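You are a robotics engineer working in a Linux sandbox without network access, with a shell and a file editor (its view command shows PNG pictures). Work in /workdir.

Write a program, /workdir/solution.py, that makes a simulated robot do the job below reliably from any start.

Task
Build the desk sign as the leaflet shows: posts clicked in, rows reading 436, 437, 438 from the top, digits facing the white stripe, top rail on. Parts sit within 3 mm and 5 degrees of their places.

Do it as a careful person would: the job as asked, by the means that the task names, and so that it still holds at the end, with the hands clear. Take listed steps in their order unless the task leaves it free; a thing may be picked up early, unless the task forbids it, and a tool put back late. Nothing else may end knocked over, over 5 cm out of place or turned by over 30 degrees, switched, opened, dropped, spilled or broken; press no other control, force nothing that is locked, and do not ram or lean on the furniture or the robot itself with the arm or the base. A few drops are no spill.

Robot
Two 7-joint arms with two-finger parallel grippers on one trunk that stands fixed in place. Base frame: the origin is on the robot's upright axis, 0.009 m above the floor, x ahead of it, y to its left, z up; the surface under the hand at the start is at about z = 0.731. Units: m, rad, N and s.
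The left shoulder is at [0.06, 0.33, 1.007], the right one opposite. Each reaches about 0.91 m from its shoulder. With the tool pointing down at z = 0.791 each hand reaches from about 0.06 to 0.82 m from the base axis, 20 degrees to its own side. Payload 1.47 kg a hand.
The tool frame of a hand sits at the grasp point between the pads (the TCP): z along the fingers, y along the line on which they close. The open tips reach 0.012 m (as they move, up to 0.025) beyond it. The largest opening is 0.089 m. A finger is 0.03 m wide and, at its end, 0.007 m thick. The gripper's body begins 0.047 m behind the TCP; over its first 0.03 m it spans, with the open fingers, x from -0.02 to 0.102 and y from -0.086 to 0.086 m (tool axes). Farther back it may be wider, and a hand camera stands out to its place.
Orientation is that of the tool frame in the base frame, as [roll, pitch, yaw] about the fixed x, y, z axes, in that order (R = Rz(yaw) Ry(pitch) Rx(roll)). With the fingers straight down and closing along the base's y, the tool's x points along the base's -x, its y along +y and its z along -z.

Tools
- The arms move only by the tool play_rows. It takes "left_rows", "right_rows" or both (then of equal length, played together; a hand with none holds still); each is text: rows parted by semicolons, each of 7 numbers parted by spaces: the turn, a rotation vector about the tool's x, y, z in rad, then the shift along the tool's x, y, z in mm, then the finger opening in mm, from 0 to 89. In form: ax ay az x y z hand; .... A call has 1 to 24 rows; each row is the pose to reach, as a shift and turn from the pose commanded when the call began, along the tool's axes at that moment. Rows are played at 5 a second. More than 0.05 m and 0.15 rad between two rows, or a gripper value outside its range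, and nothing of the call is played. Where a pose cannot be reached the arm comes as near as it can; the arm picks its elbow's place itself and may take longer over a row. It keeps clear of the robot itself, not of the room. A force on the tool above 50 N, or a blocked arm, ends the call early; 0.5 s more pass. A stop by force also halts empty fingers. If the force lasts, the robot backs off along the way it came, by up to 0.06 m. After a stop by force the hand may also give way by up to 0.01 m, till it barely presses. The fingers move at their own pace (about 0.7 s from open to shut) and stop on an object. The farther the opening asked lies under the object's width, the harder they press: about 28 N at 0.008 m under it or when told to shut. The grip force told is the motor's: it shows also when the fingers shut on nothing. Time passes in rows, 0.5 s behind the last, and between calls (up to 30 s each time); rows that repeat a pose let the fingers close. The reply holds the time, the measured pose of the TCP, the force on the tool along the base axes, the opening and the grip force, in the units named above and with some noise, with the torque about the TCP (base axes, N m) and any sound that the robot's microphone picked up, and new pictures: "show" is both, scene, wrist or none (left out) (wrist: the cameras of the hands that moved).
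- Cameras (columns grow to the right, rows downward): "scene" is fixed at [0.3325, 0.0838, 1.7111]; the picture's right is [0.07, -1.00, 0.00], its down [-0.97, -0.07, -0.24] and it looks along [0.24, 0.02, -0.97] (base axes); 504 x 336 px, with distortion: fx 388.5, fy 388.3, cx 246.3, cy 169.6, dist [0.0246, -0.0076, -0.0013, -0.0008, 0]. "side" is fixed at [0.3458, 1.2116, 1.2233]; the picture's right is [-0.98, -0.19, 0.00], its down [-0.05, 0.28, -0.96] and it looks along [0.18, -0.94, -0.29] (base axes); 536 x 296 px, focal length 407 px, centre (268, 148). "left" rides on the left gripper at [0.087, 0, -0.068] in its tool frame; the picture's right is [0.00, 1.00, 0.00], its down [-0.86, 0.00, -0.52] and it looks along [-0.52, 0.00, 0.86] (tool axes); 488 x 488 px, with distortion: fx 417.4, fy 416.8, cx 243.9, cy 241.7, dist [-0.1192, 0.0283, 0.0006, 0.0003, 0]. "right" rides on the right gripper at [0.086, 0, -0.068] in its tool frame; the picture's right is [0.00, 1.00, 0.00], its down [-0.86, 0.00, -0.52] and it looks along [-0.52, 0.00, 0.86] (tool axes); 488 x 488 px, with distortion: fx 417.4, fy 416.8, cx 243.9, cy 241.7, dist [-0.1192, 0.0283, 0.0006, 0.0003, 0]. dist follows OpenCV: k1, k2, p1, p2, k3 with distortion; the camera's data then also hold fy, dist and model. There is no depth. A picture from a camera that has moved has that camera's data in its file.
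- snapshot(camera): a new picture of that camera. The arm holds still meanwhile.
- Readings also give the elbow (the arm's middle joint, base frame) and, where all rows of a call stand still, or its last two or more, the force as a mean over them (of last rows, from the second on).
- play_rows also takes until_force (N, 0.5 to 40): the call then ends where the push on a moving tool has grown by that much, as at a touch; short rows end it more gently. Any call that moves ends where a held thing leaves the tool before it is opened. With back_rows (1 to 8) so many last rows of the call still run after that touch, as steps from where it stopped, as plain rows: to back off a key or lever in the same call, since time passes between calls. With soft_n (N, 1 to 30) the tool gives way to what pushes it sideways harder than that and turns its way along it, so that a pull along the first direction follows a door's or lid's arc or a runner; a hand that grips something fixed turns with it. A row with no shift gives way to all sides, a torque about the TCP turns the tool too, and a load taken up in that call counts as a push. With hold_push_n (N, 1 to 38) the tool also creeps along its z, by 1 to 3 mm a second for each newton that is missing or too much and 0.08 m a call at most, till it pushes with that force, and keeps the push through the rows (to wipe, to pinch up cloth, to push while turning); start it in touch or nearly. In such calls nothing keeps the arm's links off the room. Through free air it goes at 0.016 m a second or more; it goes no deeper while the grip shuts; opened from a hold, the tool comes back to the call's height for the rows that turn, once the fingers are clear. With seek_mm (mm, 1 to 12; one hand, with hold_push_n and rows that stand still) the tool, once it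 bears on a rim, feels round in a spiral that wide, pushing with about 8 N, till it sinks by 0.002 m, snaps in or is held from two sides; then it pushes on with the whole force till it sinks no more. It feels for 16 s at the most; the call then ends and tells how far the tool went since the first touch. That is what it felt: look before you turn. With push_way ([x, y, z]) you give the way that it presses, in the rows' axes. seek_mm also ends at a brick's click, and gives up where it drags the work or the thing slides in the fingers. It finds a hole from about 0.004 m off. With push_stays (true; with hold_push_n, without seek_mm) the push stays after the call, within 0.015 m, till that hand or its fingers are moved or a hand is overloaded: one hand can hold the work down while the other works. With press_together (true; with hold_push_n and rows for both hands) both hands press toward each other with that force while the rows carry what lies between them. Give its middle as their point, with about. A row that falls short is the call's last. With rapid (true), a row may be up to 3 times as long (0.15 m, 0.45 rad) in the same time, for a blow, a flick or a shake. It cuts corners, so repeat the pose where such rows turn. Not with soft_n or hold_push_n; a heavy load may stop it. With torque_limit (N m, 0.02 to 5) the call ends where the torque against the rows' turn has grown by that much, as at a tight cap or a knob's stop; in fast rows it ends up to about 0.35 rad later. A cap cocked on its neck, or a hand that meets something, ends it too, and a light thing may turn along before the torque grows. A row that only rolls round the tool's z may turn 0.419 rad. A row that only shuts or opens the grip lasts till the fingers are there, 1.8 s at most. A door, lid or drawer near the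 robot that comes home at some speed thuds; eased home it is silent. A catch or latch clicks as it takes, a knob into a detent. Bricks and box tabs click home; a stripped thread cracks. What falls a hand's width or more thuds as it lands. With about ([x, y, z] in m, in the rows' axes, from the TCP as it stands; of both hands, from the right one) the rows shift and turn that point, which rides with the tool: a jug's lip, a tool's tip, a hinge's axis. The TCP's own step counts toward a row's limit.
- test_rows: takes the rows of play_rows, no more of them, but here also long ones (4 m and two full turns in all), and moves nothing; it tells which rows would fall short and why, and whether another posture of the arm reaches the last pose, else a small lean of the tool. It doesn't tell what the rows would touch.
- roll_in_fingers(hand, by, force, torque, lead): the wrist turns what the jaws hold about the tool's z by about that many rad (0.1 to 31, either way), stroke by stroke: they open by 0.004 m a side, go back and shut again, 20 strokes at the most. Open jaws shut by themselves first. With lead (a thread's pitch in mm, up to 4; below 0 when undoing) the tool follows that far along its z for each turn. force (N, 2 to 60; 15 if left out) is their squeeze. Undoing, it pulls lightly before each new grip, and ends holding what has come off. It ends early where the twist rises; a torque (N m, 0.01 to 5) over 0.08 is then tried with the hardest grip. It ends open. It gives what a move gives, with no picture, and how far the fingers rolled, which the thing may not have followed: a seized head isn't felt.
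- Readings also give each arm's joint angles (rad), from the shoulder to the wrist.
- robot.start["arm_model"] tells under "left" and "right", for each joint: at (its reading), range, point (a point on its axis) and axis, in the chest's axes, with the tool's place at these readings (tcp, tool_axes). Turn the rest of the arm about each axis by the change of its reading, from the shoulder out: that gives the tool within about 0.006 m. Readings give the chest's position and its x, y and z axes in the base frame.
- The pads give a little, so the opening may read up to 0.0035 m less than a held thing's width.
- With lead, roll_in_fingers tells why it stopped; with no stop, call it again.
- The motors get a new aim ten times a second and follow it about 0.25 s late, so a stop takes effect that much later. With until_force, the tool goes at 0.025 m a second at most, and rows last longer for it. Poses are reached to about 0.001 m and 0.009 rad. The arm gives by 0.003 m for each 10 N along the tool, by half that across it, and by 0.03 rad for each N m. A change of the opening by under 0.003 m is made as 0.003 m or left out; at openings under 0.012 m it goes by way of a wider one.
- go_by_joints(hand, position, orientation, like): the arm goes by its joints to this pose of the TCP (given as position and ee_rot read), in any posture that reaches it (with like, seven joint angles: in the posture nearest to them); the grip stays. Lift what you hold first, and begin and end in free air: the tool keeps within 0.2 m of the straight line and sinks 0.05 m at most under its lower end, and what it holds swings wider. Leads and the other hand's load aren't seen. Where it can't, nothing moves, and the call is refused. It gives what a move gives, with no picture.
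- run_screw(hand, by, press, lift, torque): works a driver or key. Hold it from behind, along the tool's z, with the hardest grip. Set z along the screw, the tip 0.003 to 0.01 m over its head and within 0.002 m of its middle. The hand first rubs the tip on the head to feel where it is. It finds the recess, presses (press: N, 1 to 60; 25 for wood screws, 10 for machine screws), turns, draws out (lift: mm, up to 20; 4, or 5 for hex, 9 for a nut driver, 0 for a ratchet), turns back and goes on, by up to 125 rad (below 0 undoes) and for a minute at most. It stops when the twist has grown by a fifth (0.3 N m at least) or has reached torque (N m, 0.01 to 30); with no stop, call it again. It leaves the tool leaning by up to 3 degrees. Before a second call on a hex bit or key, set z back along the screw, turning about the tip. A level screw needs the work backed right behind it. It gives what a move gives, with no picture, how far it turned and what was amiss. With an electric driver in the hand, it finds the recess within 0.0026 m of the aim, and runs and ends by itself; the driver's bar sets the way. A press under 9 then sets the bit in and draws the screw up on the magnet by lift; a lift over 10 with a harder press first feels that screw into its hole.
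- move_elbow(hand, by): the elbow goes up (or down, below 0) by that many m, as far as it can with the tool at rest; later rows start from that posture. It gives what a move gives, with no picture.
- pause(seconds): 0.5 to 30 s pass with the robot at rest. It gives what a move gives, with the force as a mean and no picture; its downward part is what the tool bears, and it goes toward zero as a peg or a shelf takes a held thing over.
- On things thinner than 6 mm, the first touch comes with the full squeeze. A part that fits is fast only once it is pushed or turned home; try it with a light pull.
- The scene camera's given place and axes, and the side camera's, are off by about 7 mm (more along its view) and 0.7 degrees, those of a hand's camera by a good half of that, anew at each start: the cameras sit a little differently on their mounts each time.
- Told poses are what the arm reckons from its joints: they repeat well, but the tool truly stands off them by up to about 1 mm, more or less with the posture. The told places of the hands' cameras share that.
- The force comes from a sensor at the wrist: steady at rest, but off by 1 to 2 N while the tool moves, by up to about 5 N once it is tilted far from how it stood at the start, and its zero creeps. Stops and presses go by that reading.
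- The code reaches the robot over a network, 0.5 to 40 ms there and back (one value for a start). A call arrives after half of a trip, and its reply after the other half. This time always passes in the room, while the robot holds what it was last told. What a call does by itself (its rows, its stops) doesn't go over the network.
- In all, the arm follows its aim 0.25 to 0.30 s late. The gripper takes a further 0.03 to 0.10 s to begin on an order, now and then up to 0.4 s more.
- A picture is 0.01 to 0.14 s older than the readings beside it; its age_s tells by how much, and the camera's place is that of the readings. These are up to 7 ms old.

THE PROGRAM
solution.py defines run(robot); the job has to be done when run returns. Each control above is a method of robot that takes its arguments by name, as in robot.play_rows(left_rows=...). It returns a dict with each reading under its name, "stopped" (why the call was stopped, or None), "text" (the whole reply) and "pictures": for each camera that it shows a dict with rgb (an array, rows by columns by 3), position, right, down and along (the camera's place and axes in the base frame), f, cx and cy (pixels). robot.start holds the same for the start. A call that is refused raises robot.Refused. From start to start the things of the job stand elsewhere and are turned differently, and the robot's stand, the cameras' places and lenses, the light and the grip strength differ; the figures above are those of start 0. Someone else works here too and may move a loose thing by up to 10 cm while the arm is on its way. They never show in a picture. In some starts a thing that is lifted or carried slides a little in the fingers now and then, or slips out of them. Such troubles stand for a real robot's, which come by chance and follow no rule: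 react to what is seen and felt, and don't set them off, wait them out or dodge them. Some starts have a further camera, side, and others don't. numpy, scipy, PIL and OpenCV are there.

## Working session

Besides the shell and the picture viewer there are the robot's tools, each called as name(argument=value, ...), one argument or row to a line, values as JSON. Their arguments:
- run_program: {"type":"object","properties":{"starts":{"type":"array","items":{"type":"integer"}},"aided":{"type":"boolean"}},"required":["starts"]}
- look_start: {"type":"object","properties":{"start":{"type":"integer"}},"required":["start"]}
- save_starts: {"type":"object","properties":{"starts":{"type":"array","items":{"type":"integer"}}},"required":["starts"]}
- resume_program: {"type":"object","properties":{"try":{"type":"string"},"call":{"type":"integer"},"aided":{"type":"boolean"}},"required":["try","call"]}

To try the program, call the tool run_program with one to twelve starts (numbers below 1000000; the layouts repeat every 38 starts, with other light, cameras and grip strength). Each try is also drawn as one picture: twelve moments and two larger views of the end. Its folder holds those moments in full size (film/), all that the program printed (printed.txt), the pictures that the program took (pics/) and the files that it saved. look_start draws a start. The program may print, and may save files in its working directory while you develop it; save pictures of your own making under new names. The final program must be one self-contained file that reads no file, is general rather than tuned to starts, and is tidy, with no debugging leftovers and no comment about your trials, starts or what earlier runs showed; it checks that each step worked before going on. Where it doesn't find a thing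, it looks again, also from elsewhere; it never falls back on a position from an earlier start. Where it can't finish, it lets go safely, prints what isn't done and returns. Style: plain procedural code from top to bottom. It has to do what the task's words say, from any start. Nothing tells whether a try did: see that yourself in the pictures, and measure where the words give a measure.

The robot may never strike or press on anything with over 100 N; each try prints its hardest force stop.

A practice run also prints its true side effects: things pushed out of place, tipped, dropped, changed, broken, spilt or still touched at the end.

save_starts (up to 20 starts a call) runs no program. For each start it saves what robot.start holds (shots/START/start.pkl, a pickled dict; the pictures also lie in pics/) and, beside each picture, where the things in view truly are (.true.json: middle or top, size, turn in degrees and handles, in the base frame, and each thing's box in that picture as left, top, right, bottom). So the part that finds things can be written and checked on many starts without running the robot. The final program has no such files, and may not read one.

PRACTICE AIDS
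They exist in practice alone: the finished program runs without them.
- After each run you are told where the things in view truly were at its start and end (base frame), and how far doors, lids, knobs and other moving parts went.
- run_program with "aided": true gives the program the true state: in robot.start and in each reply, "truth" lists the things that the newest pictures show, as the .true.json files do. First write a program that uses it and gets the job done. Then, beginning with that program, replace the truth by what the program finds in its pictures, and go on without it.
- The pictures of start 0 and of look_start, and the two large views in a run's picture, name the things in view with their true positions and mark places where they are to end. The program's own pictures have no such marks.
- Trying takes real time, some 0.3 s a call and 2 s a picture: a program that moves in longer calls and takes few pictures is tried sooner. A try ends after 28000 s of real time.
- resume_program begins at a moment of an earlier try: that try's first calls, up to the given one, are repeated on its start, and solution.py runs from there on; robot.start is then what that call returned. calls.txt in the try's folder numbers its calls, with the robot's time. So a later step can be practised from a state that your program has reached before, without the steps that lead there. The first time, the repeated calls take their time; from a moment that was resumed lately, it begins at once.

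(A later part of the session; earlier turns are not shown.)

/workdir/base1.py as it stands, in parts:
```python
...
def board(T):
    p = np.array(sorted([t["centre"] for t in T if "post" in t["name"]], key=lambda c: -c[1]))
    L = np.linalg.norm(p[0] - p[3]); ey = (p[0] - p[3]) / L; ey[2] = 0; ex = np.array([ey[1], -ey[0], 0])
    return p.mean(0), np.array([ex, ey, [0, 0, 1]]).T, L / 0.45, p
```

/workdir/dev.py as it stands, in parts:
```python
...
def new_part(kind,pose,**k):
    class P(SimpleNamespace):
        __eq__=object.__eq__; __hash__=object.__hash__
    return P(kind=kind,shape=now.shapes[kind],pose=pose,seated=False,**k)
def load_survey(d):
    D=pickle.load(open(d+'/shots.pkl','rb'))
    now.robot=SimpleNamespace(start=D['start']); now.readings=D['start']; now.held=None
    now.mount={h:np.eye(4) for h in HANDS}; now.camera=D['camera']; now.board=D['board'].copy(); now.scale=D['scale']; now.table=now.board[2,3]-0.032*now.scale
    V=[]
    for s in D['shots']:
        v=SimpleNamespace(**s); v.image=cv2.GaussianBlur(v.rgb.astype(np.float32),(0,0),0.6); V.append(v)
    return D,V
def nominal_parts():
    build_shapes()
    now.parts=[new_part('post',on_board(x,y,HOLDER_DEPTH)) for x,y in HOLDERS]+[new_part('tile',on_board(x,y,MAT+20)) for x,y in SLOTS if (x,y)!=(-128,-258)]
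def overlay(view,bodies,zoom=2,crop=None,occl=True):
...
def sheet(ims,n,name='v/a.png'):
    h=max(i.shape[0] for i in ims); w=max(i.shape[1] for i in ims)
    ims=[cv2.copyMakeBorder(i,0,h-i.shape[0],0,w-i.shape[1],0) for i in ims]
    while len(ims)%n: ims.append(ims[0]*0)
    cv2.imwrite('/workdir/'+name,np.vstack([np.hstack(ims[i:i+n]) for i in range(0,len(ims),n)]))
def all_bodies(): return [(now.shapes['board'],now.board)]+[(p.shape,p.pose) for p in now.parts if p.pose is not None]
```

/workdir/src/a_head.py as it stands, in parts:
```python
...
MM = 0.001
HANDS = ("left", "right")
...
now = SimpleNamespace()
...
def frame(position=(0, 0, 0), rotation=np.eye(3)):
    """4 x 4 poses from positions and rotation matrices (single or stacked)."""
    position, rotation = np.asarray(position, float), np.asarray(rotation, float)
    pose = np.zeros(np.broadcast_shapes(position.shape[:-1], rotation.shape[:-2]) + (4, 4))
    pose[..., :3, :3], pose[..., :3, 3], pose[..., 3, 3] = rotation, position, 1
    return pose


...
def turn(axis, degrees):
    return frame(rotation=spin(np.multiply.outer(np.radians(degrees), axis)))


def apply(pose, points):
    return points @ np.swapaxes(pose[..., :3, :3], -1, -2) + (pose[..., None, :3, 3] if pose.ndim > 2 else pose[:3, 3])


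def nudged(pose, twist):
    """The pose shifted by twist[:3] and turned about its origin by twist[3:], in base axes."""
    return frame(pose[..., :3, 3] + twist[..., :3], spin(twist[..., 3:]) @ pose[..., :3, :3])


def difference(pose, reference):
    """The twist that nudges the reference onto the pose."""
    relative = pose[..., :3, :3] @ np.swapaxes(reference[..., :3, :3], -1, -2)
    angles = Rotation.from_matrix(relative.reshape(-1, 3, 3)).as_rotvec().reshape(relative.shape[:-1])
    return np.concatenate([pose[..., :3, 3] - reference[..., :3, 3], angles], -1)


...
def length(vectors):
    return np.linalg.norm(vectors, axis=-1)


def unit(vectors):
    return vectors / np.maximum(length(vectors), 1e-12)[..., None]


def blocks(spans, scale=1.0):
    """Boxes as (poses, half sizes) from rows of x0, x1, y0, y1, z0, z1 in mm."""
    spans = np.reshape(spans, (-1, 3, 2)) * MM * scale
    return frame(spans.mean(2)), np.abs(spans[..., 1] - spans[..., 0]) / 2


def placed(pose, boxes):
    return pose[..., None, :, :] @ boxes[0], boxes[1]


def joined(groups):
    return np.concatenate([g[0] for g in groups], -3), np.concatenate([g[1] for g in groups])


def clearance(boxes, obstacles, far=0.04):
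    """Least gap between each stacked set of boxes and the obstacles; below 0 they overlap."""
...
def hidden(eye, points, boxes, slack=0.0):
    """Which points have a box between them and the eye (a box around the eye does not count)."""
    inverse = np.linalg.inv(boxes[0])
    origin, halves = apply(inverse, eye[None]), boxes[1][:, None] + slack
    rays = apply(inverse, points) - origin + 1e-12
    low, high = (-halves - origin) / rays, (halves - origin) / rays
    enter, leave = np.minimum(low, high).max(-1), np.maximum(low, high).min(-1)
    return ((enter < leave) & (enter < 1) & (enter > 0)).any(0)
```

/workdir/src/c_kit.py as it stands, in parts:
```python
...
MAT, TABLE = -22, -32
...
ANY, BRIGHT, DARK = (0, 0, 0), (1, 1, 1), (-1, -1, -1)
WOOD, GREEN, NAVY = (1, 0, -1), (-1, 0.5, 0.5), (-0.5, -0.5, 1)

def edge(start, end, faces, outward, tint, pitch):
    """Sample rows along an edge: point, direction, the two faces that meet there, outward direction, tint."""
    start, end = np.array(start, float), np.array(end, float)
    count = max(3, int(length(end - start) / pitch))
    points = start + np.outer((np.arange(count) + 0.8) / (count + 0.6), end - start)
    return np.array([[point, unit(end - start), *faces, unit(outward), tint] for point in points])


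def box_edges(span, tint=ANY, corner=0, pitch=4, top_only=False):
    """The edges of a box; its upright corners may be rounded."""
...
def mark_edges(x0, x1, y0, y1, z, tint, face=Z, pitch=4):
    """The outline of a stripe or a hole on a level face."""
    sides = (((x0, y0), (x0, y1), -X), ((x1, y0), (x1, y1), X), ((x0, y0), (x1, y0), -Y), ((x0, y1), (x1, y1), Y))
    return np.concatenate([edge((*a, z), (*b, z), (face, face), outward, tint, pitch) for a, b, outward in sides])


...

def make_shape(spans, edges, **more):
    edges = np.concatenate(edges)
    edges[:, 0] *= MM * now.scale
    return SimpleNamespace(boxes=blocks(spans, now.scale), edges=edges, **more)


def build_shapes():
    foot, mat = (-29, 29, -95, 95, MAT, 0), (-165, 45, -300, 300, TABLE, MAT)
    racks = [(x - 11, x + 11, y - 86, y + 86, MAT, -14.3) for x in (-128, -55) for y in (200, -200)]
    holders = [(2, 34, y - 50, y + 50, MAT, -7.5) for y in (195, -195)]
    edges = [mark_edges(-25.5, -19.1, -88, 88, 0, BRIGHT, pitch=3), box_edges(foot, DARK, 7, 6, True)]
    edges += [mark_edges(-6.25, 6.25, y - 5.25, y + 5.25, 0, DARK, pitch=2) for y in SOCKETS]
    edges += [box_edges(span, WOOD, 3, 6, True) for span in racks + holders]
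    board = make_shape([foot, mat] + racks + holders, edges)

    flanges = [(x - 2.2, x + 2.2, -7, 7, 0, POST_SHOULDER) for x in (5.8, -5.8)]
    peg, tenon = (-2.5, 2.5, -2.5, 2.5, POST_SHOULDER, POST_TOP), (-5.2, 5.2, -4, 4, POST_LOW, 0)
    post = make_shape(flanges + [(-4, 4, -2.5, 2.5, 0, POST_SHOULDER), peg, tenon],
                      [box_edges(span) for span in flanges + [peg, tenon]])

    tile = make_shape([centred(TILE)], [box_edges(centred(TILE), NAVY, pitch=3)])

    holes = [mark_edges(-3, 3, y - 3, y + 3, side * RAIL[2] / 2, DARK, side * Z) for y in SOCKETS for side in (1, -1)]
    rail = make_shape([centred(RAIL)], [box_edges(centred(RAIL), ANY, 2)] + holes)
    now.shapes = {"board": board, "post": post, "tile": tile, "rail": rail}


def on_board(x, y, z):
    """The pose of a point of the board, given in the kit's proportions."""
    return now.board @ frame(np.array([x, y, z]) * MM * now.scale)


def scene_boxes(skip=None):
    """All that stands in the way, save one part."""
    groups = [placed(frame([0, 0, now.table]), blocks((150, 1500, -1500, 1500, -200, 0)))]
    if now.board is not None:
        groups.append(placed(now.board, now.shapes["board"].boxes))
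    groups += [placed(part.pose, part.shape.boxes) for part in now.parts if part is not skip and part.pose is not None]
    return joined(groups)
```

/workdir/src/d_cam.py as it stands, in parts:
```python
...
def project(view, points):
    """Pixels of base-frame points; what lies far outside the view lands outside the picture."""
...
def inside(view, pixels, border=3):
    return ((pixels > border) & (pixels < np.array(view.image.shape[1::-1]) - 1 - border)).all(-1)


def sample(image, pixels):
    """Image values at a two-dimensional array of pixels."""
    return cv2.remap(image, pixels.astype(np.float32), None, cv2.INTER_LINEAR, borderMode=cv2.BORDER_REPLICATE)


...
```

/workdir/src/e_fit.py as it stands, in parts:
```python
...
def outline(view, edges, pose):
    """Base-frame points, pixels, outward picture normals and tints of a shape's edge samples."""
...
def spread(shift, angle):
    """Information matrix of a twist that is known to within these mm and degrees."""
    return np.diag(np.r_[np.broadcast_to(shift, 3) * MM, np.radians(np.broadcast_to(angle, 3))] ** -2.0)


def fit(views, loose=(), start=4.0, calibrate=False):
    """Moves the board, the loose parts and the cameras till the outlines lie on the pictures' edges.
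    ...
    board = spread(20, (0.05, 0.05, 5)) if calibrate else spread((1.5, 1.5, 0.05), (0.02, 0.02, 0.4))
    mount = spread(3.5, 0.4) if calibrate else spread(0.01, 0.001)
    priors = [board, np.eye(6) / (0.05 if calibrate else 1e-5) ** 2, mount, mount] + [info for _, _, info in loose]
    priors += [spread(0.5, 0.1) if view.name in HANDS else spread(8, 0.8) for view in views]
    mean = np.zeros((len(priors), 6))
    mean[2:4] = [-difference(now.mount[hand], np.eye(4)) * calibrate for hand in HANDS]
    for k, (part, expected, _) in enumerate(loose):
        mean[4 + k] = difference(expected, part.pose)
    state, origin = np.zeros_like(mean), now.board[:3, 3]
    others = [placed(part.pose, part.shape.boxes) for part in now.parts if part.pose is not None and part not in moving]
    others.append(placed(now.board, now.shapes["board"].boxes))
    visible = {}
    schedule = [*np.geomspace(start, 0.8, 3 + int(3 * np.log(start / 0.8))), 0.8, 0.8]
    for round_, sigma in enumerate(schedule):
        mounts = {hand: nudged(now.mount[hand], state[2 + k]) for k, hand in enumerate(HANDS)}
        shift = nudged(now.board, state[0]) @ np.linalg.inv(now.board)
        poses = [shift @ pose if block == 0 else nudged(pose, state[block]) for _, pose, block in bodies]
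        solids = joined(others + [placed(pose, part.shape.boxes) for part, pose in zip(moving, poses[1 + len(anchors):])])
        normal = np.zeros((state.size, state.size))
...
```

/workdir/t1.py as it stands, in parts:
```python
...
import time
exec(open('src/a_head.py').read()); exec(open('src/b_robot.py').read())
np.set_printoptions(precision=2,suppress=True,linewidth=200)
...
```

```bash
cd /workdir/src && cat > f_search.py <<'E'
# ---------------------------------------------------------------- searching pictures for a shape

def sight_lines(view):
    """Base-frame directions of every second pixel."""
    height, width = view.image.shape[:2]
    pixels = np.mgrid[:height:2, :width:2][::-1].transpose(1, 2, 0).astype(float)
    matrix = np.array([[view.focal[0], 0, view.centre[0]], [0, view.focal[1], view.centre[1]], [0, 0, 1]])
    flat = cv2.undistortPoints(pixels.reshape(-1, 1, 2), matrix, np.array(view.lens, float))[:, 0]
    return (unit(np.c_[flat, np.ones(len(flat))]) @ view.pose[:3, :3].T).reshape(*pixels.shape[:2], 3)


def render(view, boxes):
    """For every pixel, the distance to the nearest of the boxes and the number of the face that is met."""
    rays, eye = sight_lines(view), view.pose[:3, 3]
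    depth, face = np.full(rays.shape[:2], 9.0), np.zeros(rays.shape[:2])
    for k, (pose, half) in enumerate(zip(*boxes)):
        towards = pose[:3, 3] - eye
        cone = np.sqrt(max(0, 1 - (length(half) / length(towards)) ** 2)) or -1
        near = np.nonzero(rays @ unit(towards) > cone)
        local, origin = rays[near] @ pose[:3, :3] + 1e-12, -towards @ pose[:3, :3]
        low, high = (-half - origin) / local, (half - origin) / local
        entries = np.minimum(low, high)
        enter = entries.max(1)
        hit = (enter > 0) & (enter < np.maximum(low, high).min(1)) & (enter < depth[near])
        near = near[0][hit], near[1][hit]
        depth[near], face[near] = enter[hit], 3 * k + 1 + entries.argmax(1)[hit]
    return [cv2.resize(a, view.image.shape[1::-1], interpolation=cv2.INTER_NEAREST).astype(np.float32) for a in (depth, face)]


def edge_field(view):
    """Thin picture edges as vectors: the length is the strength, the angle twice that of the normal."""
    smooth = cv2.GaussianBlur(view.image, (0, 0), 0.7)
    dx, dy = (cv2.Sobel(smooth, cv2.CV_32F, *order) / 4 for order in ((1, 0), (0, 1)))
    field = np.dstack([(dx * dx - dy * dy).sum(2), 2 * (dx * dy).sum(2)])
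    slope, angle = np.sqrt(length(field)), np.arctan2(field[..., 1], field[..., 0]) / 2
    pixels = np.mgrid[:slope.shape[0], :slope.shape[1]][::-1].transpose(1, 2, 0)
    step = np.dstack([np.cos(angle), np.sin(angle)])
    ridge = (slope >= sample(slope, pixels + step)) & (slope > sample(slope, pixels - step))
    contrast = slope / (length(smooth) + 30)
    return (unit(field) * (ridge * contrast ** 2 / (contrast ** 2 + 0.04 ** 2))[..., None]).astype(np.float32)


def likeness(view, kind):
    """From -1 to 1, how well each pixel's colour suits a tile (navy) or anything else of the kit (light grey)."""
    tone = np.log((cv2.GaussianBlur(view.image, (0, 0), 1.0) + 10) / (now.white[view.name] + 10))
    light = tone.mean(2)
    tone -= light[..., None]
    if kind == "tile":
        navy = ((tone @ NAVY - 0.22) / 0.08).clip(-1, 1).astype(np.float32)
        return np.maximum(navy, cv2.morphologyEx(navy, cv2.MORPH_CLOSE, np.ones((9, 9))) / 2)
    return np.minimum((0.11 - length(tone)) / 0.06, (light + 1.0) / 0.5).clip(-1, 1)


def clues(view, kind, skip=None, erase=True):
    """What a search goes by: edges at three degrees of blur, colour likeness, and the depth of known things."""
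    depth, face = render(view, joined([scene_boxes(skip, table=False), view.arms]))
    field, colour = edge_field(view), likeness(view, kind)
    if erase:
        square = np.ones((5, 5))
        field[cv2.dilate(face, square) != cv2.erode(face, square)] *= 0.15
    layers = [np.dstack([cv2.GaussianBlur(field, (0, 0), blur) * 2.5 * blur, cv2.GaussianBlur(colour, (0, 0), blur / 2), depth])
              .astype(np.float32) for blur in (5, 2.5, 1.2)]
    return SimpleNamespace(view=view, layers=layers)


def score(shape, poses, evidence, level, count=60):
    """How well a shape at each of the poses suits the pictures; about 1 at best."""
    if len(poses) > 4000:
        return np.concatenate([score(shape, chunk, evidence, level, count) for chunk in np.array_split(poses, len(poses) // 2000)])
    edges = shape.edges[np.linspace(0, len(shape.edges) - 1, min(count, len(shape.edges))).astype(int)].astype(np.float32)
    poses, total = poses.astype(np.float32), np.zeros(len(poses))
    points, ahead = apply(poses, edges[:, 0]), apply(poses, edges[:, 0] + np.float32(MM) * edges[:, 1])
    core = apply(poses, shape.core[:count // 4].astype(np.float32))
    for clue in evidence:
        view, eye = clue.view, clue.view.pose[:3, 3]
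        local_eye = ((eye - poses[:, :3, 3])[:, None] @ poses[:, :3, :3])[:, 0]
        facing = np.maximum(*(local_eye @ edges[:, k].T - (edges[:, k] * edges[:, 0]).sum(1) for k in (2, 3))) > 0.01
        pixels, distance = project(view, points), length(points - eye)
        dx, dy = np.moveaxis(project(view, ahead) - pixels, -1, 0)
        values, size = sample(clue.layers[level], pixels), dx * dx + dy * dy + 1e-9
        agree = ((values[..., 0] * (dy * dy - dx * dx) - 2 * values[..., 1] * dx * dy) / size).clip(-0.2, 0.9)
        weight = facing * np.sqrt(size) * distance
        shown = inside(view, pixels) & (distance < values[..., 3] + 0.004)
        total += (weight * shown * (agree - 0.2)).sum(1) / (weight.sum(1) + 1e-9)
        pixels = project(view, core)
        values = sample(clue.layers[level], pixels)
        total += shape.colour_weight * (values[..., 2] * inside(view, pixels) * (length(core - eye) < values[..., 3] + 0.006)).mean(1)
    return total / len(evidence)


def climb(shape, seeds, evidence, wobble, keep=150):
    """Improves the best seeds by ever smaller random changes; wobble turns six normal numbers into a twist."""
    random = np.random.default_rng(0)
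    poses = seeds[np.argsort(-score(shape, seeds, evidence, 0, 40))[:keep]]
    for level, size, count in ((0, 1.0, 60), (1, 0.5, 100), (2, 0.25, 200)):
        values = score(shape, poses, evidence, level, count)
        for _ in range(8):
            twists = size * random.normal(size=(8, len(poses), 6)) * (random.random((8, len(poses), 6)) < 0.5)
            children = wobble(poses, twists)
            gains = score(shape, children.reshape(-1, 4, 4), evidence, level, count).reshape(8, -1)
            better = gains.max(0) > values
            poses[better], values[better] = children[gains.argmax(0), np.arange(len(poses))][better], gains.max(0)[better]
        order = np.argsort(-values)[:max(6, len(poses) // 3)]
        poses, values = poses[order], values[order]
    return poses, values


def about_own_axes(shift, angle, centre=(0, 0, 0)):
    """A wobble for climb, of these mm and degrees along and about the shape's own axes."""
    sizes = np.r_[np.broadcast_to(shift, 3) * MM, np.radians(np.broadcast_to(angle, 3))]
    return lambda poses, twists: poses @ nudged(frame(centre), twists * sizes) @ frame(np.negative(centre))


def edge_seeds(shape, evidence, count):
    """Poses of a part that put one of its long edges on an unexplained picture edge and its lowest point on the work."""
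    random, seeds = np.random.default_rng(1), []
    for clue in evidence:
        view, layer = clue.view, clue.layers[1][::2, ::2]
        rays, eye = sight_lines(view), view.pose[:3, 3]
        ground = apply(np.linalg.inv(now.board), eye + rays * ((now.board[2, 3] - eye[2]) / np.minimum(rays[..., 2:], -0.1))) / MM
        on_work = (np.abs(ground[..., 0] + 60) < 260) & (np.abs(ground[..., 1]) < 460)
        known = layer[..., 3] * -rays[..., 2] < eye[2] - now.board[2, 3] - 0.004
        colour = cv2.dilate(np.ascontiguousarray(layer[..., 2]), np.ones((5, 5))).clip(0.1, 1)
        interest = (length(layer[..., :2]).clip(0, 0.8) ** 4 * colour ** 2 * on_work * np.where(known, 0.05, 1)).ravel().astype(float) + 1e-12
        index = random.choice(interest.size, count // len(evidence), p=interest / interest.sum())
        ray, field, n = rays.reshape(-1, 3)[index], layer.reshape(-1, 4)[index], len(index)
        angle = np.arctan2(field[:, 1], field[:, 0]) / 2
        plane = unit(np.cross(ray, np.c_[-np.sin(angle), np.cos(angle), np.zeros(n)] @ view.pose[:3, :3].T))
        level = unit(np.cross(plane, Z))
        pitch = random.normal(size=(n, 1)) * random.choice([0.02, 0.2, 0.8], (n, 1))
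        along = (level * np.cos(pitch) + np.cross(plane, level) * np.sin(pitch)) * random.choice([-1, 1], (n, 1))
        flat = unit(np.cross(along, Z))
        roll = random.integers(4, size=(n, 1)) * np.pi / 2 + random.normal(size=(n, 1)) * random.choice([0.02, 0.5], (n, 1))
        normal = flat * np.cos(roll) + np.cross(along, flat) * np.sin(roll)
        edge_ = shape.edges[random.integers(len(shape.edges), size=n)]
        rotation = np.stack([along, normal, np.cross(along, normal)], -1) @ np.stack([edge_[:, 1], edge_[:, 2], np.cross(edge_[:, 1], edge_[:, 2])], 1)
        above = ((edge_[:, 0] * rotation[:, 2]).sum(1) - (rotation[:, 2] @ shape.edges[::5, 0].T).min(1))
        support = now.board[2, 3] + now.scale * MM * random.choice([TABLE, MAT, MAT, -12, 0], n)
        point = eye + ray * ((support + above - eye[2]) / np.minimum(ray[:, 2], -0.1))[:, None]
        seeds.append(frame(point - (rotation @ edge_[:, 0, :, None])[..., 0], rotation))
    return np.concatenate(seeds)


def distinct(shape, poses, count):
    """The first poses that differ from one another by more than the shape's own symmetry."""
    kept = []
    for pose in poses:
        twists = difference(pose @ shape.same, np.array(kept)[:, None]) if kept else np.ones((1, 6))
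        if (length(twists * [1, 1, 1, 0.03, 0.03, 0.03]) > 0.004).all():
            kept.append(pose)
    return np.array(kept[:count])


def best_fit(part, candidates, views):
    """Fits the part from each candidate pose; returns the best pose and the share of its outline found there."""
    results, before = [], part.pose
    for candidate in candidates:
        part.pose = candidate
        result = fit(views, [(part, candidate, spread(5, 8))], 2.5)
        sunk = -clearance(placed(result.poses[0], part.shape.boxes), scene_boxes(part))[0]
        results.append((result.shares[0] - 60 * max(0, sunk - 0.0015), result.poses[0]))
    part.pose = before
    return sorted(results, key=lambda result: -result[0])


def search(part, views):
    """Likely poses of a part that may lie anywhere on the work, the best first."""
    evidence = [clues(view, part.kind, part) for view in views]
    shape = part.shape
    wobble = about_own_axes(*shape.wobble, shape.middle)
    poses = distinct(shape, climb(shape, edge_seeds(shape, evidence, 60000), evidence, wobble, 240)[0], 3)
    poses = climb(shape, np.repeat((poses[:, None] @ shape.alike).reshape(-1, 4, 4), 3, 0), evidence, wobble)[0]
    return best_fit(part, distinct(shape, poses, 5), views)


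E
python - <<'E'
s=open('c_kit.py').read()
s=s.replace('''def make_shape(spans, edges, **more):
    edges = np.concatenate(edges)
    edges[:, 0] *= MM * now.scale
    return SimpleNamespace(boxes=blocks(spans, now.scale), edges=edges, **more)
''','''def make_shape(spans, edges, same=(), alike=(), wobble=(3, 3), colour_weight=0.2):
    """Boxes, edge samples and inner points of a thing, with the turns that leave it the same or much alike."""
    edges, boxes = np.concatenate(edges), blocks(spans, now.scale)
    edges[:, 0] *= MM * now.scale
    random, volumes = np.random.default_rng(0), boxes[1].prod(1)
    chosen = random.choice(len(volumes), 50, p=volumes / volumes.sum())
    core = boxes[0][chosen, :3, 3] + boxes[1][chosen] * random.uniform(-0.85, 0.85, (50, 3))
    middle = (edges[:, 0].min(0) + edges[:, 0].max(0)) / 2
    same, alike = (frame(middle) @ np.array([np.eye(4), *turns]) @ frame(-middle) for turns in (same, alike))
    return SimpleNamespace(boxes=boxes, edges=edges, core=core, middle=middle, same=same, alike=alike,
                           wobble=wobble, colour_weight=colour_weight)
''')
s=s.replace('''[box_edges(span) for span in flanges + [peg, tenon]])''','''[box_edges(span) for span in flanges + [peg, tenon]], [turn(Z, 180)],
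                      [turn(Z, 90), turn(X, 180), turn(X, 180) @ turn(Z, 90)], ((2.5, 2.5, 7), (2.5, 2.5, 15)))''')
s=s.replace('''NAVY, pitch=3)])''','''NAVY, pitch=3)], half_turns, [turn(X, 90)], (3, 8), 0.6)''').replace('''    tile = make''','''    half_turns = turn(np.eye(3), 180)
    tile = make''')
s=s.replace('''ANY, 2)] + holes)''','''ANY, 2)] + holes, half_turns, [turn(Y, 90)], ((2.5, 7, 2.5), (2, 15, 2)))

    card = (0, 4, -210, 210, 0, 290)
    leaflet = make_shape([card], [edge((0, -180, 0), (0, 180, 0), (-X, -X), -Z, ANY, 4)], colour_weight=0.5)''')
s=s.replace('''"rail": rail}''','''"rail": rail, "leaflet": leaflet}''')
s=s.replace('''def scene_boxes(skip=None):
    """All that stands in the way, save one part."""
    groups = [placed(frame([0, 0, now.table]), blocks((150, 1500, -1500, 1500, -200, 0)))]
''','''def scene_boxes(skip=None, table=True):
    """All that stands in the way, save one part."""
    groups = [placed(frame([0, 0, now.table]), blocks((150, 1500, -1500, 1500, -200, 0)))] if table else []
''')
open('c_kit.py','w').write(s)
E
cat > g_find.py <<'E'
# ---------------------------------------------------------------- finding the work

def board_picture(pitch):
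    """The board from above at the present scale, in two layers (brightness, warmth), and where it is known."""
    x, y = np.meshgrid(np.arange(45, -165, -pitch / now.scale), np.arange(300, -300, -pitch / now.scale), indexing="ij")
    picture = np.zeros((*x.shape, 2), np.float32)
    for pose, half in list(zip(*now.shapes["board"].boxes))[2:]:
        picture[(np.abs(np.dstack([x, y]) * MM * now.scale - pose[:2, 3]) < half[:2]).all(-1)] = 0, 0.4
    picture[(np.abs(x) < 29) & (np.abs(y) < 95)] = -0.4, 0
    picture[(np.abs(x + 22.3) < 3.2) & (np.abs(y) < 88)] = 1.2, 0
    picture[(np.abs(x) < 6) & (np.abs(np.abs(np.abs(y) - 50) - 25) < 5)] = -1, 0
    return picture


def spot_board(view):
    """Where the foot appears in one picture: its pose on the level of the foot's top, and the match (up to 1)."""
    pitch, height, best = 3.0, now.table + 0.03, (-1, None, None)
    grid = np.mgrid[330:-330:-pitch, 480:-480:-pitch].transpose(1, 2, 0) * MM
    tone = np.log(view.image + 10)
    tone = cv2.GaussianBlur(np.dstack([tone.mean(2), tone[..., 0] - tone[..., 2]]), (0, 0), max(0.3, view.focal[0] * 0.0012 / (view.pose[2, 3] - height)))
    high_pass = lambda image: image - cv2.GaussianBlur(image, (0, 0), 4)
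    templates = {}
    for now.scale in (0.92, 1.0, 1.08):
        build_shapes()
        templates[now.scale] = high_pass(cv2.resize(board_picture(pitch / 3), None, fx=1 / 3, fy=1 / 3, interpolation=cv2.INTER_AREA))
    for yaw in range(-30, 31, 2):
        plane = frame([0.62, 0.08, height]) @ turn(Z, yaw)
        pixels = project(view, apply(plane, np.dstack([grid, 0 * grid[..., 0]])))
        top_view = high_pass(sample(tone, pixels)).clip(-0.5, 0.5) * inside(view, pixels)[..., None]
        for scale, template in templates.items():
            match = cv2.matchTemplate(top_view.astype(np.float32), template, cv2.TM_CCORR) / (template ** 2).sum()
            _, value, _, (column, row) = cv2.minMaxLoc(match)
            if value > best[0]:
                corner = grid[row, column] + pitch * MM / 3
                best = value, plane @ frame([*(corner - np.array([45, 300]) * MM * scale), 0]), scale
    return best


E
cd /workdir; cat >> dev.py <<'E'
def stripe_white(v):
    px=project(v,apply(now.board,np.array([[-22.3,y,0] for y in range(-80,81,4)])*MM*now.scale)); px=px[inside(v,px)]
    return np.percentile(sample(v.image,px[None])[0],70,axis=0) if len(px)>10 else None
E
cat > t5.py <<'E'
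exec(open('dev.py').read())
ims=[]
for d in ('8','25','12'):
    D,V=load_survey('runs/011_start'+d); s0=now.scale; now.table=0.731
    for v in (V[0],V[1],V[7]):
        t=time.time(); val,p,s=spot_board(v); print(d,v.name,round(val,2),difference(p,D['board'])*1000,s,round(s0,2),round(time.time()-t,1))
    now.scale=s0
    nominal_parts(); r=fit([V[i] for i in(1,2,5,6,7,8,9,10,11,12)],start=8,calibrate=True); now.board,now.scale,now.mount=r.board,r.scale,r.mounts; now.table=now.board[2,3]-0.032*now.scale
    nominal_parts(); fit(V[1:]); fit(V[:1],start=6)
    now.white={'left':stripe_white(V[5]),'right':stripe_white(V[11]),'scene':stripe_white(V[0])}; print(now.white)
    rail=new_part('rail',None); now.parts.append(rail)
    W=[V[i] for i in(0,1,2,7,8)]
    t=time.time(); res=search(rail,W); print(time.time()-t,[(round(a,2),np.round(p[:3,3]*1000,1)) for a,p in res],[x['centre'] for x in D['truth'] if 'rail' in x['name']])
    rail.pose=res[0][1]
    c=clues(V[2],'rail',rail)
    ims+=[overlay(V[2],all_bodies(),1),np.dstack([length(c.layers[1][...,:2])*200]*3).clip(0,255).astype(np.uint8)[::-1,::-1],np.dstack([c.layers[2][...,2]*127+128]*3).clip(0,255).astype(np.uint8)[::-1,::-1],np.dstack([likeness(V[2],'tile')*127+128]*3).clip(0,255).astype(np.uint8)[::-1,::-1]]
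sheet(ims,4)
E
python t5.py
```

```text
8 scene 0.41 [ 12.04   1.56 -19.72   0.     0.     6.44] 1.0 0.98 0.5
8 left 0.35 [ 15.84 -16.41 -19.72   0.     0.    41.34] 1.08 0.98 0.5
8 right 0.3 [ 19.88  -1.66 -19.72   0.     0.    41.34] 1.08 0.98 0.5
{'left': array([213.05, 197.39, 157.4 ], dtype=float32), 'right': array([171.51, 172.15, 149.37], dtype=float32), 'scene': array([185.32, 179.26, 159.77], dtype=float32)}
3.8780906200408936 [(np.float64(0.67), array([756.4, -21.1, 765.9])), (np.float64(0.66), array([756.1, -20. , 766.3]))] [[0.759, -0.022, 0.757]]
25 scene 0.34 [  3.99  -9.16 -11.12   0.     0.     7.52] 1.08 0.97 0.5
25 left 0.33 [  3.89  -6.17 -11.12   0.     0.     7.52] 1.08 0.97 0.5
25 right 0.37 [  6.68  -0.07 -11.12   0.     0.     7.52] 1.08 0.97 0.5
{'left': array([254.59, 242.99, 223.56], dtype=float32), 'right': array([254.53, 254.47, 221.14], dtype=float32), 'scene': array([216.39, 204.84, 199.8 ], dtype=float32)}
3.8662214279174805 [(np.float64(0.49), array([779.2, 109.3, 748. ])), (np.float64(0.46), array([778.8, 106.6, 748.4])), (np.float64(0.35), array([779.9, 106.4, 746.8])), (np.float64(0.3), array([780.6, 103.9, 745.8]))] [[0.62, 0.415, 0.748]]
12 scene 0.38 [ -6.42   8.44 -10.27   0.     0.    -1.26] 1.08 1.05 0.5
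12 left 0.36 [  8.8  -10.1  -10.27   0.     0.    33.64] 1.08 1.05 0.5
12 right 0.33 [  4.16   1.37 -10.27   0.     0.    33.64] 1.08 1.05 0.5
{'left': array([206.5 , 196.6 , 163.69], dtype=float32), 'right': array([215.61, 205.99, 186.66], dtype=float32), 'scene': array([229.82, 213.92, 195.3 ], dtype=float32)}
3.8659377098083496 [(np.float64(0.58), array([756.3, 108.7, 760.4])), (np.float64(0.57), array([756.8, 113.1, 760.3])), (np.float64(-0.06), array([763.4, 114. , 751.9])), (np.float64(-0.13), array([762. , 116.1, 749.2]))] [[0.467, 0.033, 0.753]]
```

View /workdir/v/a.png

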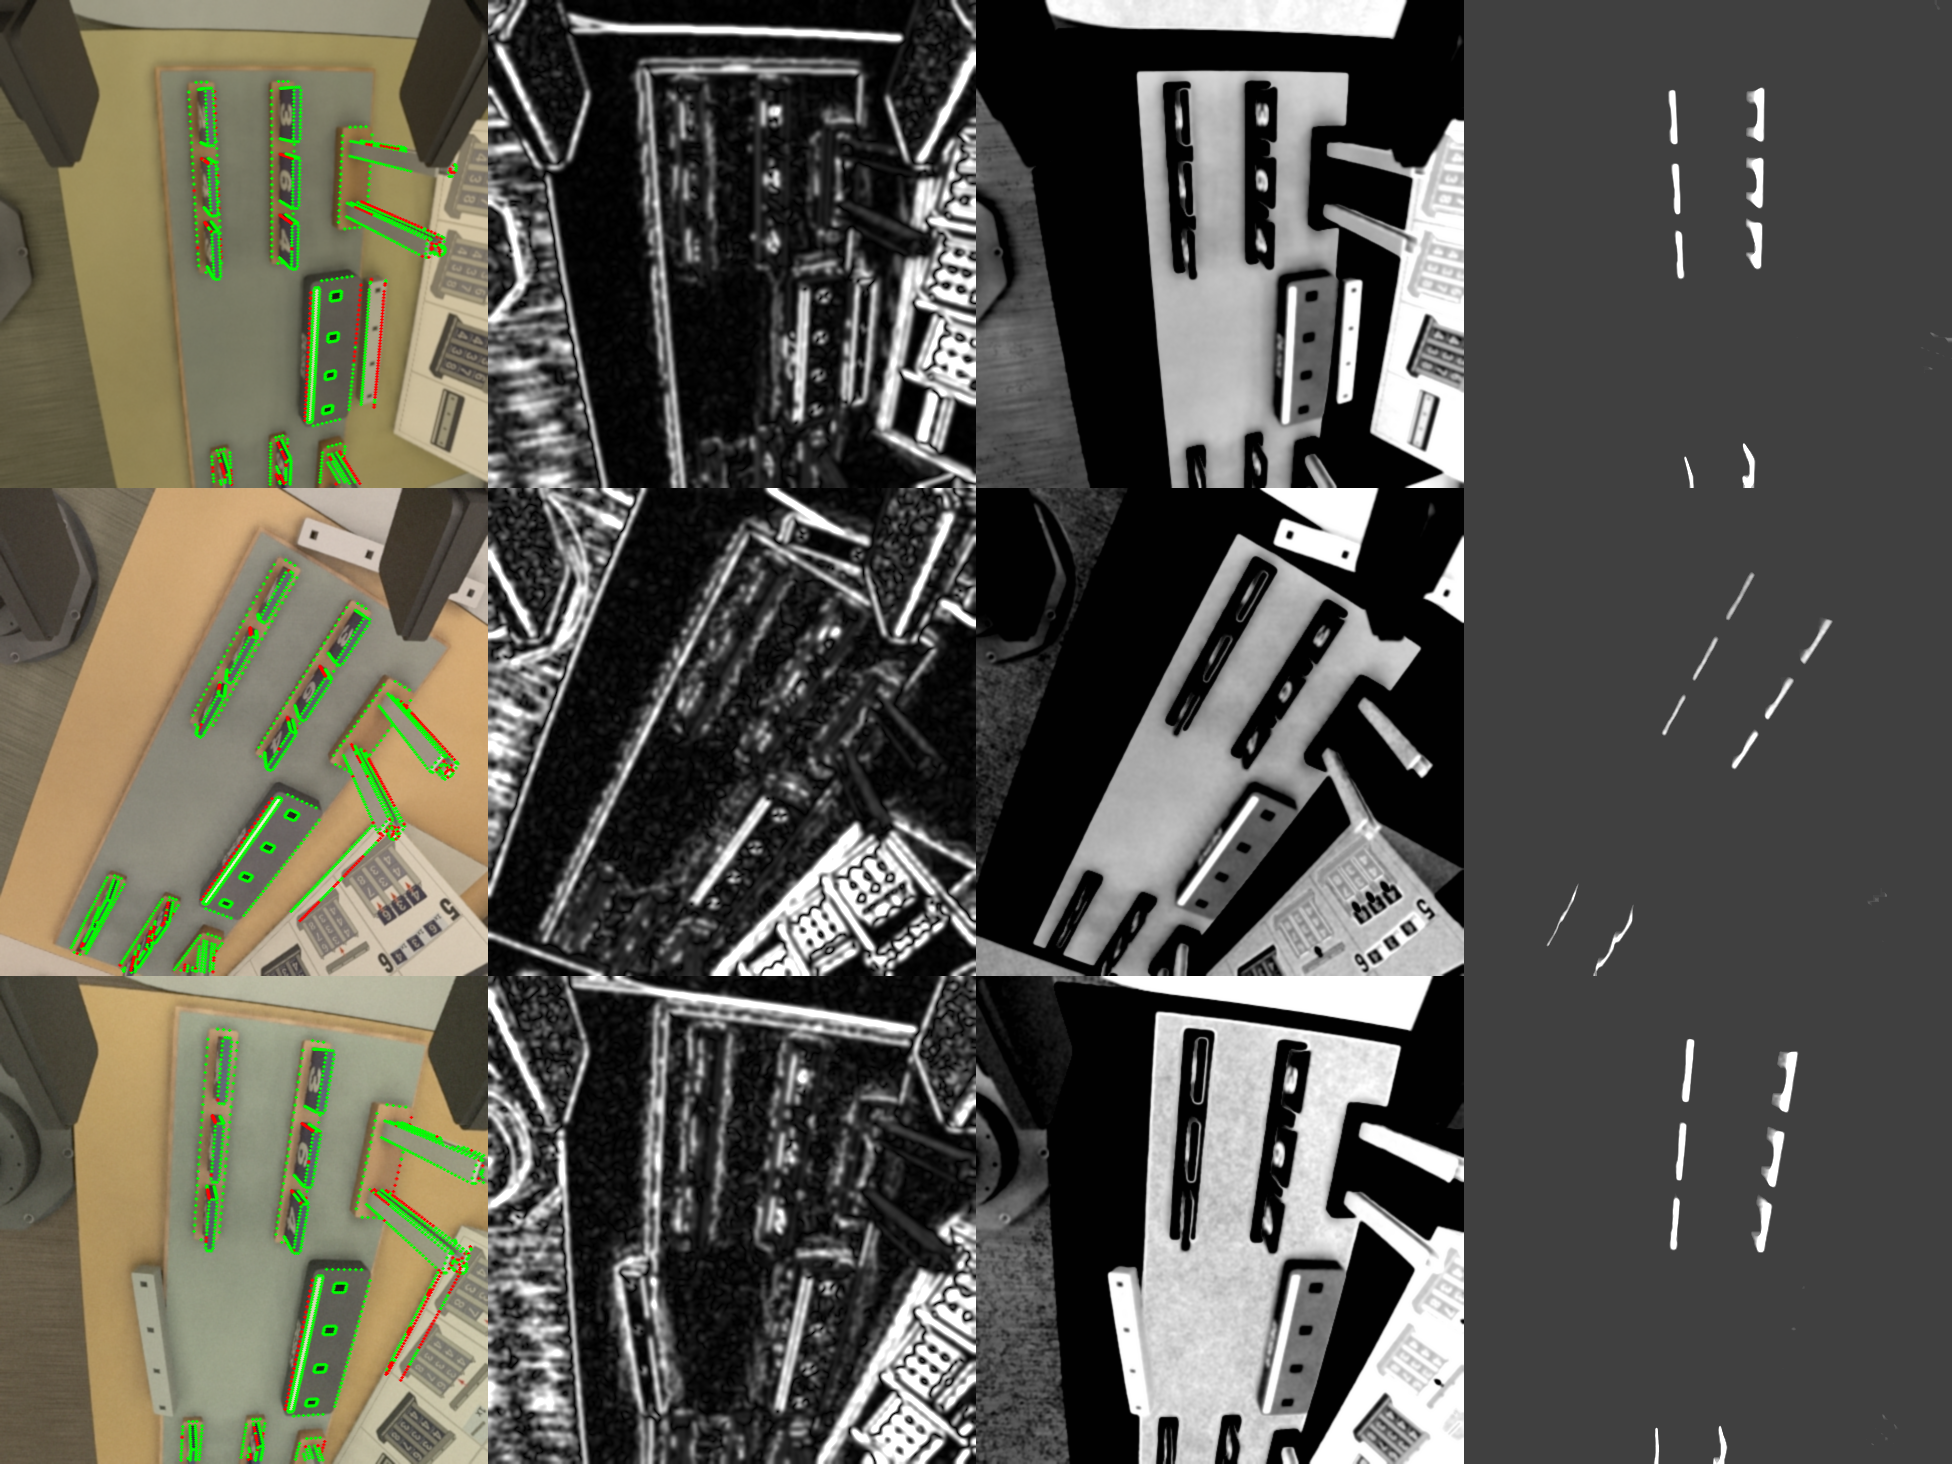

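```bash
cd /workdir/src && python - <<'E'
s=open('a_head.py').read()
s=s.replace("boxes[1][:, None] + slack","(boxes[1][:, None] + slack).clip(0)")
open('a_head.py','w').write(s)

s=open('c_kit.py').read()
s=s.replace('''    foot, mat = (-29, 29, -95, 95, MAT, 0), (-165, 45, -300, 300, TABLE, MAT)
''','''    foot, stripe = (-29, 29, -95, 95, MAT, 0), (-25.5, -19.1, -88, 88, 0, 0.05)
    plates = [(-165, 45, -300, 300, TABLE, MAT - 0.6), (-162.5, 42.5, -297.5, 297.5, MAT - 1, MAT)]
''').replace("mark_edges(-25.5, -19.1, -88, 88, 0, BRIGHT, pitch=3)","mark_edges(*stripe[:5], BRIGHT, pitch=3)")
s=s.replace("make_shape([foot, mat] + racks + holders, edges)","make_shape([foot, stripe] + plates + racks + holders, edges, colour_weight=0)")
s=s.replace("colour_weight=colour_weight)","colour_weights=np.full(50, colour_weight))")
s=s.replace('''    card = (0, 4, -210, 210, 0, 290)
    leaflet = make_shape([card], [edge((0, -180, 0), (0, 180, 0), (-X, -X), -Z, ANY, 4)], colour_weight=0.5)''','''    leaflet = make_shape([(0, 4, -215, 215, 0, 300)], [edge((0, -180, 0), (0, 180, 0), (-X, -X), -Z, ANY, 4)], colour_weight=0.6)
    across = np.random.default_rng(0).permutation(np.linspace(-190, 190, 50))
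    on_card = np.arange(50) % 2 == 0                    # the others lie on the table in front of it
    leaflet.core = (np.outer(across, Y) + np.where(on_card[:, None], 7 * Z, (-7, 0, -4))) * MM
    leaflet.colour_weights *= np.where(on_card, 1, -1)''').replace("WOOD, GREEN, NAVY = (1, 0, -1), (-1, 0.5, 0.5), (-0.5, -0.5, 1)","WOOD, NAVY = (1, 0, -1), (-0.5, -0.5, 1)")
open('c_kit.py','w').write(s)

s=open('e_fit.py').read()
s=s.replace('''    state, origin = np.zeros_like(mean), now.board[:3, 3]
''','''    state, origin = np.zeros_like(mean), now.board[:3, 3]
    state[first_view:] = [difference(view.pose, view.told @ now.mount.get(view.name, np.eye(4))) for view in views]
''')
open('e_fit.py','w').write(s)

s=open('f_search.py').read()
s=s.replace('''def clues(view, kind, skip=None, erase=True):
    """What a search goes by: edges at three degrees of blur, colour likeness, and the depth of known things."""
    depth, face = render(view, joined([scene_boxes(skip, table=False), view.arms]))
    field, colour = edge_field(view), likeness(view, kind)
    if erase:
        square = np.ones((5, 5))
        field[cv2.dilate(face, square) != cv2.erode(face, square)] *= 0.15
''','''def clues(view, part=None, erase=True):
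    """What a search for a part (or the board) goes by: edges at three blurs, colour, and the depth of known things.

    With erase, the edges of known things and the print on the leaflet are toned down.
    """
    known = view.arms if part is None else joined([scene_boxes(part, table=False), view.arms])
    depth, face = render(view, known)
    field = edge_field(view)
    colour = np.zeros_like(depth) if part is None else likeness(view, part.kind)
    if erase:
        square = np.ones((5, 5))
        field[cv2.dilate(face, square) != cv2.erode(face, square)] *= 0.25
        for other in now.parts:
            if other.kind == "leaflet" and other.pose is not None:
                field[cv2.dilate(render(view, placed(other.pose, other.shape.boxes))[1], square, iterations=2) > 0] *= 0.3
''')
s=s.replace("total += shape.colour_weight * (values[..., 2] * inside(view, pixels) * (length(core - eye) < values[..., 3] + 0.006)).mean(1)",
"shown = inside(view, pixels) & (length(core - eye) < values[..., 3] + 0.006)\n        total += (shape.colour_weights[:count // 4] * values[..., 2] * shown).mean(1)")
s=s.replace("clues(view, part.kind, part)","clues(view, part)")
open('f_search.py','w').write(s)
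E
cat > g_find.py <<'E'
# ---------------------------------------------------------------- finding the work

def foot_picture(pitch, scale):
    """The brightness pattern of the foot's top: dark, with the white stripe and the four sockets."""
    x, y = np.mgrid[36:-36:-pitch / 4, 108:-108:-pitch / 4] / scale - pitch / 8
    picture = np.where((np.abs(x) < 29) & (np.abs(y) < 95), 0, 0.15)
    picture[(np.abs(x + 22.3) < 3.2) & (np.abs(y) < 88)] = 1
    picture[(np.abs(x) < 6) & (np.abs(np.abs(np.abs(y) - 50) - 25) < 5)] = -0.6
    return cv2.resize(picture.astype(np.float32), None, fx=0.25, fy=0.25, interpolation=cv2.INTER_AREA)


def spot_foot(view):
    """The best match of the foot in one picture: how good it is (up to 1), its pose and its scale, at a guessed height."""
    pitch, best = 2.0, (-1, None, None)
    grid = np.mgrid[330:-330:-pitch, 450:-450:-pitch].transpose(1, 2, 0) * MM
    tone = np.log(view.image.mean(2) + 25)
    detail = lambda image: cv2.GaussianBlur(image, (0, 0), 0.8) - cv2.GaussianBlur(image, (0, 0), 5)
    templates = {scale: detail(foot_picture(pitch, scale)) for scale in np.arange(0.86, 1.17, 0.04)}
    for yaw in np.arange(-36, 37, 1.5):
        plane = frame([0.62, 0.05, now.table + 0.03]) @ turn(Z, yaw)
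        pixels = project(view, apply(plane, np.dstack([grid, 0 * grid[..., 0]])))
        from_above = (detail(sample(tone, pixels)) * inside(view, pixels)).astype(np.float32)
        energy = cv2.boxFilter(from_above ** 2, -1, templates[0.86].shape[::-1], anchor=(0, 0), normalize=False)
        for scale, template in templates.items():
            match = cv2.matchTemplate(from_above, template, cv2.TM_CCORR)
            match /= np.sqrt((template ** 2).sum() * (energy[:match.shape[0], :match.shape[1]] + 3))
            _, value, _, (column, row) = cv2.minMaxLoc(match)
            if value > best[0]:
                best = value, plane @ frame([*(grid[row, column] + (pitch / 2 - np.array([36, 108])) * MM), 0]), scale
    return best


def align(view, guess):
    """Shifts a view's camera so that the board, which appears near the guess, lies on its outline."""
    wobble = about_own_axes(3, (0.3, 0.3, 0.6))
    seeds = wobble(guess, 1.8 * np.random.default_rng(0).normal(size=(2500, 6)))
    seen = climb(now.shapes["board"], seeds, [clues(view, erase=False)], wobble, 40)[0][0]
    view.pose = now.board @ np.linalg.inv(seen) @ view.pose
    return view


def note_white(view):
    """The stripe's colour is this camera's white."""
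    pixels = project(view, apply(now.board, np.outer(np.linspace(-80, 80, 40), Y) * MM * now.scale - 22.3 * MM * now.scale * X))
    if inside(view, pixels).mean() > 0.5:
        colours = sample(view.image, pixels[None])[0][inside(view, pixels)]
        now.white[view.name] = np.maximum(now.white.get(view.name, 0), np.percentile(colours, 70, axis=0))


def find_leaflet(leaflet, views):
    """The leaflet leans back behind the board; its lower edge on the table gives its place."""
    leaflet.pose = None
    grid = np.array(list(itertools.product(range(50, 260, 4), range(-160, 161, 40), range(-30, 31, 2))))
    seeds = on_board(0, 0, TABLE + 1) @ frame(np.c_[grid[:, :2] * MM, np.zeros(len(grid))]) @ turn(Z, grid[:, 2]) @ turn(Y, 30)
    wobble = lambda poses, twists: nudged(poses, twists * [0.003, 0.02, 0, 0, 0, 0.015])
    poses, values = climb(leaflet.shape, seeds, [clues(view, leaflet, erase=False) for view in views], wobble, 40)
    if values[0] > 0.1:
        leaflet.pose = poses[0]
    return values[0]


E
cd /workdir; cat >> dev.py <<'E'
def set_board(r):
    now.board,now.scale,now.mount=r.board,r.scale,r.mounts; now.table=now.board[2,3]-0.032*now.scale; nominal_parts()
def prep(d):
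    D,V=load_survey(d); nominal_parts()
    for v in V: align(v,now.board)
    for k in range(2): r=fit(V,start=2.5,calibrate=True); set_board(r)
    now.white={}
    for v in V: note_white(v)
    return D,V,r
E
cat > t5.py <<'E'
exec(open('dev.py').read())
ims=[]
for d in ('8','25','12'):
    D,V=load_survey('runs/011_start'+d); s0=now.scale; now.table=0.731
    for v in (V[0],V[1],V[7]):
        t=time.time(); val,p,s=spot_foot(v); print(d,v.name,round(val,2),difference(p,D['board'])*1000,round(s,2),round(s0,2),round(time.time()-t,1))
    t=time.time(); D,V,r=prep('runs/011_start'+d); print(time.time()-t,r.found[:,0]/r.seen[:,0],difference(r.board,D['board'])*1000,[difference(r.mounts[h],np.eye(4))*1000 for h in HANDS])
    lf=new_part('leaflet',None); now.parts.append(lf); W=[V[i] for i in(0,1,2,7,8)]
    print('leaflet',find_leaflet(lf,W),lf.pose[:3,3]*1000)
    rail=new_part('rail',None); now.parts.append(rail)
    t=time.time(); res=search(rail,W); print(time.time()-t,[(round(float(a),2),np.round(p[:3,3]*1000,1)) for a,p in res],[x['centre'] for x in D['truth'] if 'rail' in x['name']])
    rail.pose=res[0][1]
    c=clues(V[2],rail)
    ims+=[overlay(V[i],all_bodies(),1) for i in (0,2,8)]+[np.dstack([length(c.layers[1][...,:2])*200]*3).clip(0,255).astype(np.uint8)[::-1,::-1]]
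sheet(ims,4)
E
python t5.py
```

```text
8 scene 0.88 [ 13.29   2.6  -19.72   0.     0.     6.44] 1.06 0.98 1.0
8 left 0.83 [ 15.39 -15.72 -19.72   0.     0.     6.44] 1.06 0.98 1.0
8 right 0.86 [ 17.27   2.18 -19.72   0.     0.     6.44] 1.02 0.98 1.0
2.162367343902588 [0.79 0.84 0.82 0.92 0.9  0.95 0.87 0.84 0.91 0.92 0.92 0.92 0.95] [-0.51  0.57 -0.41  0.83  0.72  0.33] [array([ 2.4 ,  0.58, -1.85, -6.58,  3.31,  0.18]), array([-2.18, -2.92, -4.81,  5.97,  1.13,  3.41])]
leaflet 1.0707853937928258 [830.33  14.49 749.79]
3.698606252670288 [(0.7, array([758.6, -20.3, 762.1]))] [[0.759, -0.022, 0.757]]
25 scene 0.86 [  0.77  -2.27 -11.12   0.     0.   -27.39] 0.98 0.97 1.0
25 left 0.9 [  1.57   1.26 -11.12   0.     0.    -1.21] 0.98 0.97 1.0
25 right 0.9 [  5.62  -0.64 -11.12   0.     0.    -1.21] 1.02 0.97 1.0
2.2778098583221436 [0.39 0.88 0.9  0.18 0.98 0.98 0.96 0.9  0.9  0.92 0.99 0.98 0.83] [-0.99 -0.27 -2.26 -4.11  1.07  6.47] [array([-3.14, -0.81, -1.21,  2.66, -1.42, -8.89]), array([-2.15, -2.5 ,  1.71, -2.89,  9.06, -7.85])]
leaflet 0.779589008797817 [773.38  24.03 739.89]
4.783159971237183 [(0.52, array([522.5,  -7.8, 777.6])), (0.49, array([522.2, -12.3, 780.8])), (0.48, array([522.2, -15.3, 780.9])), (0.44, array([526.1, -52.3, 771. ])), (0.17, array([530.2, -70. , 770.1]))] [[0.62, 0.415, 0.748]]
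12 scene 0.91 [ -7.86   7.44 -10.27   0.     0.    -1.26] 1.06 1.05 1.0
12 left 0.91 [ 10.35 -12.76 -10.27   0.     0.    -1.26] 1.14 1.05 1.0
12 right 0.91 [  4.91   0.74 -10.27   0.     0.    -1.26] 1.06 1.05 1.0
2.2544138431549072 [0.81 0.88 0.88 0.92 0.97 0.97 0.95 0.82 0.87 0.91 0.98 0.95 0.89] [-0.95  0.37 -0.02 -0.24  1.29  3.31] [array([ 6.97,  0.75,  8.52, -1.18,  0.27, -2.7 ]), array([ 0.48, -1.15, -2.82, -1.06,  0.88, -3.94])]
leaflet 1.165777973709051 [755.57  23.02 738.56]
4.639457702636719 [(-0.08, array([462.9,  29.4, 747.1])), (-0.09, array([462.9,  29.2, 747. ])), (-0.09, array([463. ,  29.3, 746.9])), (-0.09, array([461.6,  28.7, 754.5])), (-0.1, array([462.2,  32.3, 746.9]))] [[0.467, 0.033, 0.753]]
```

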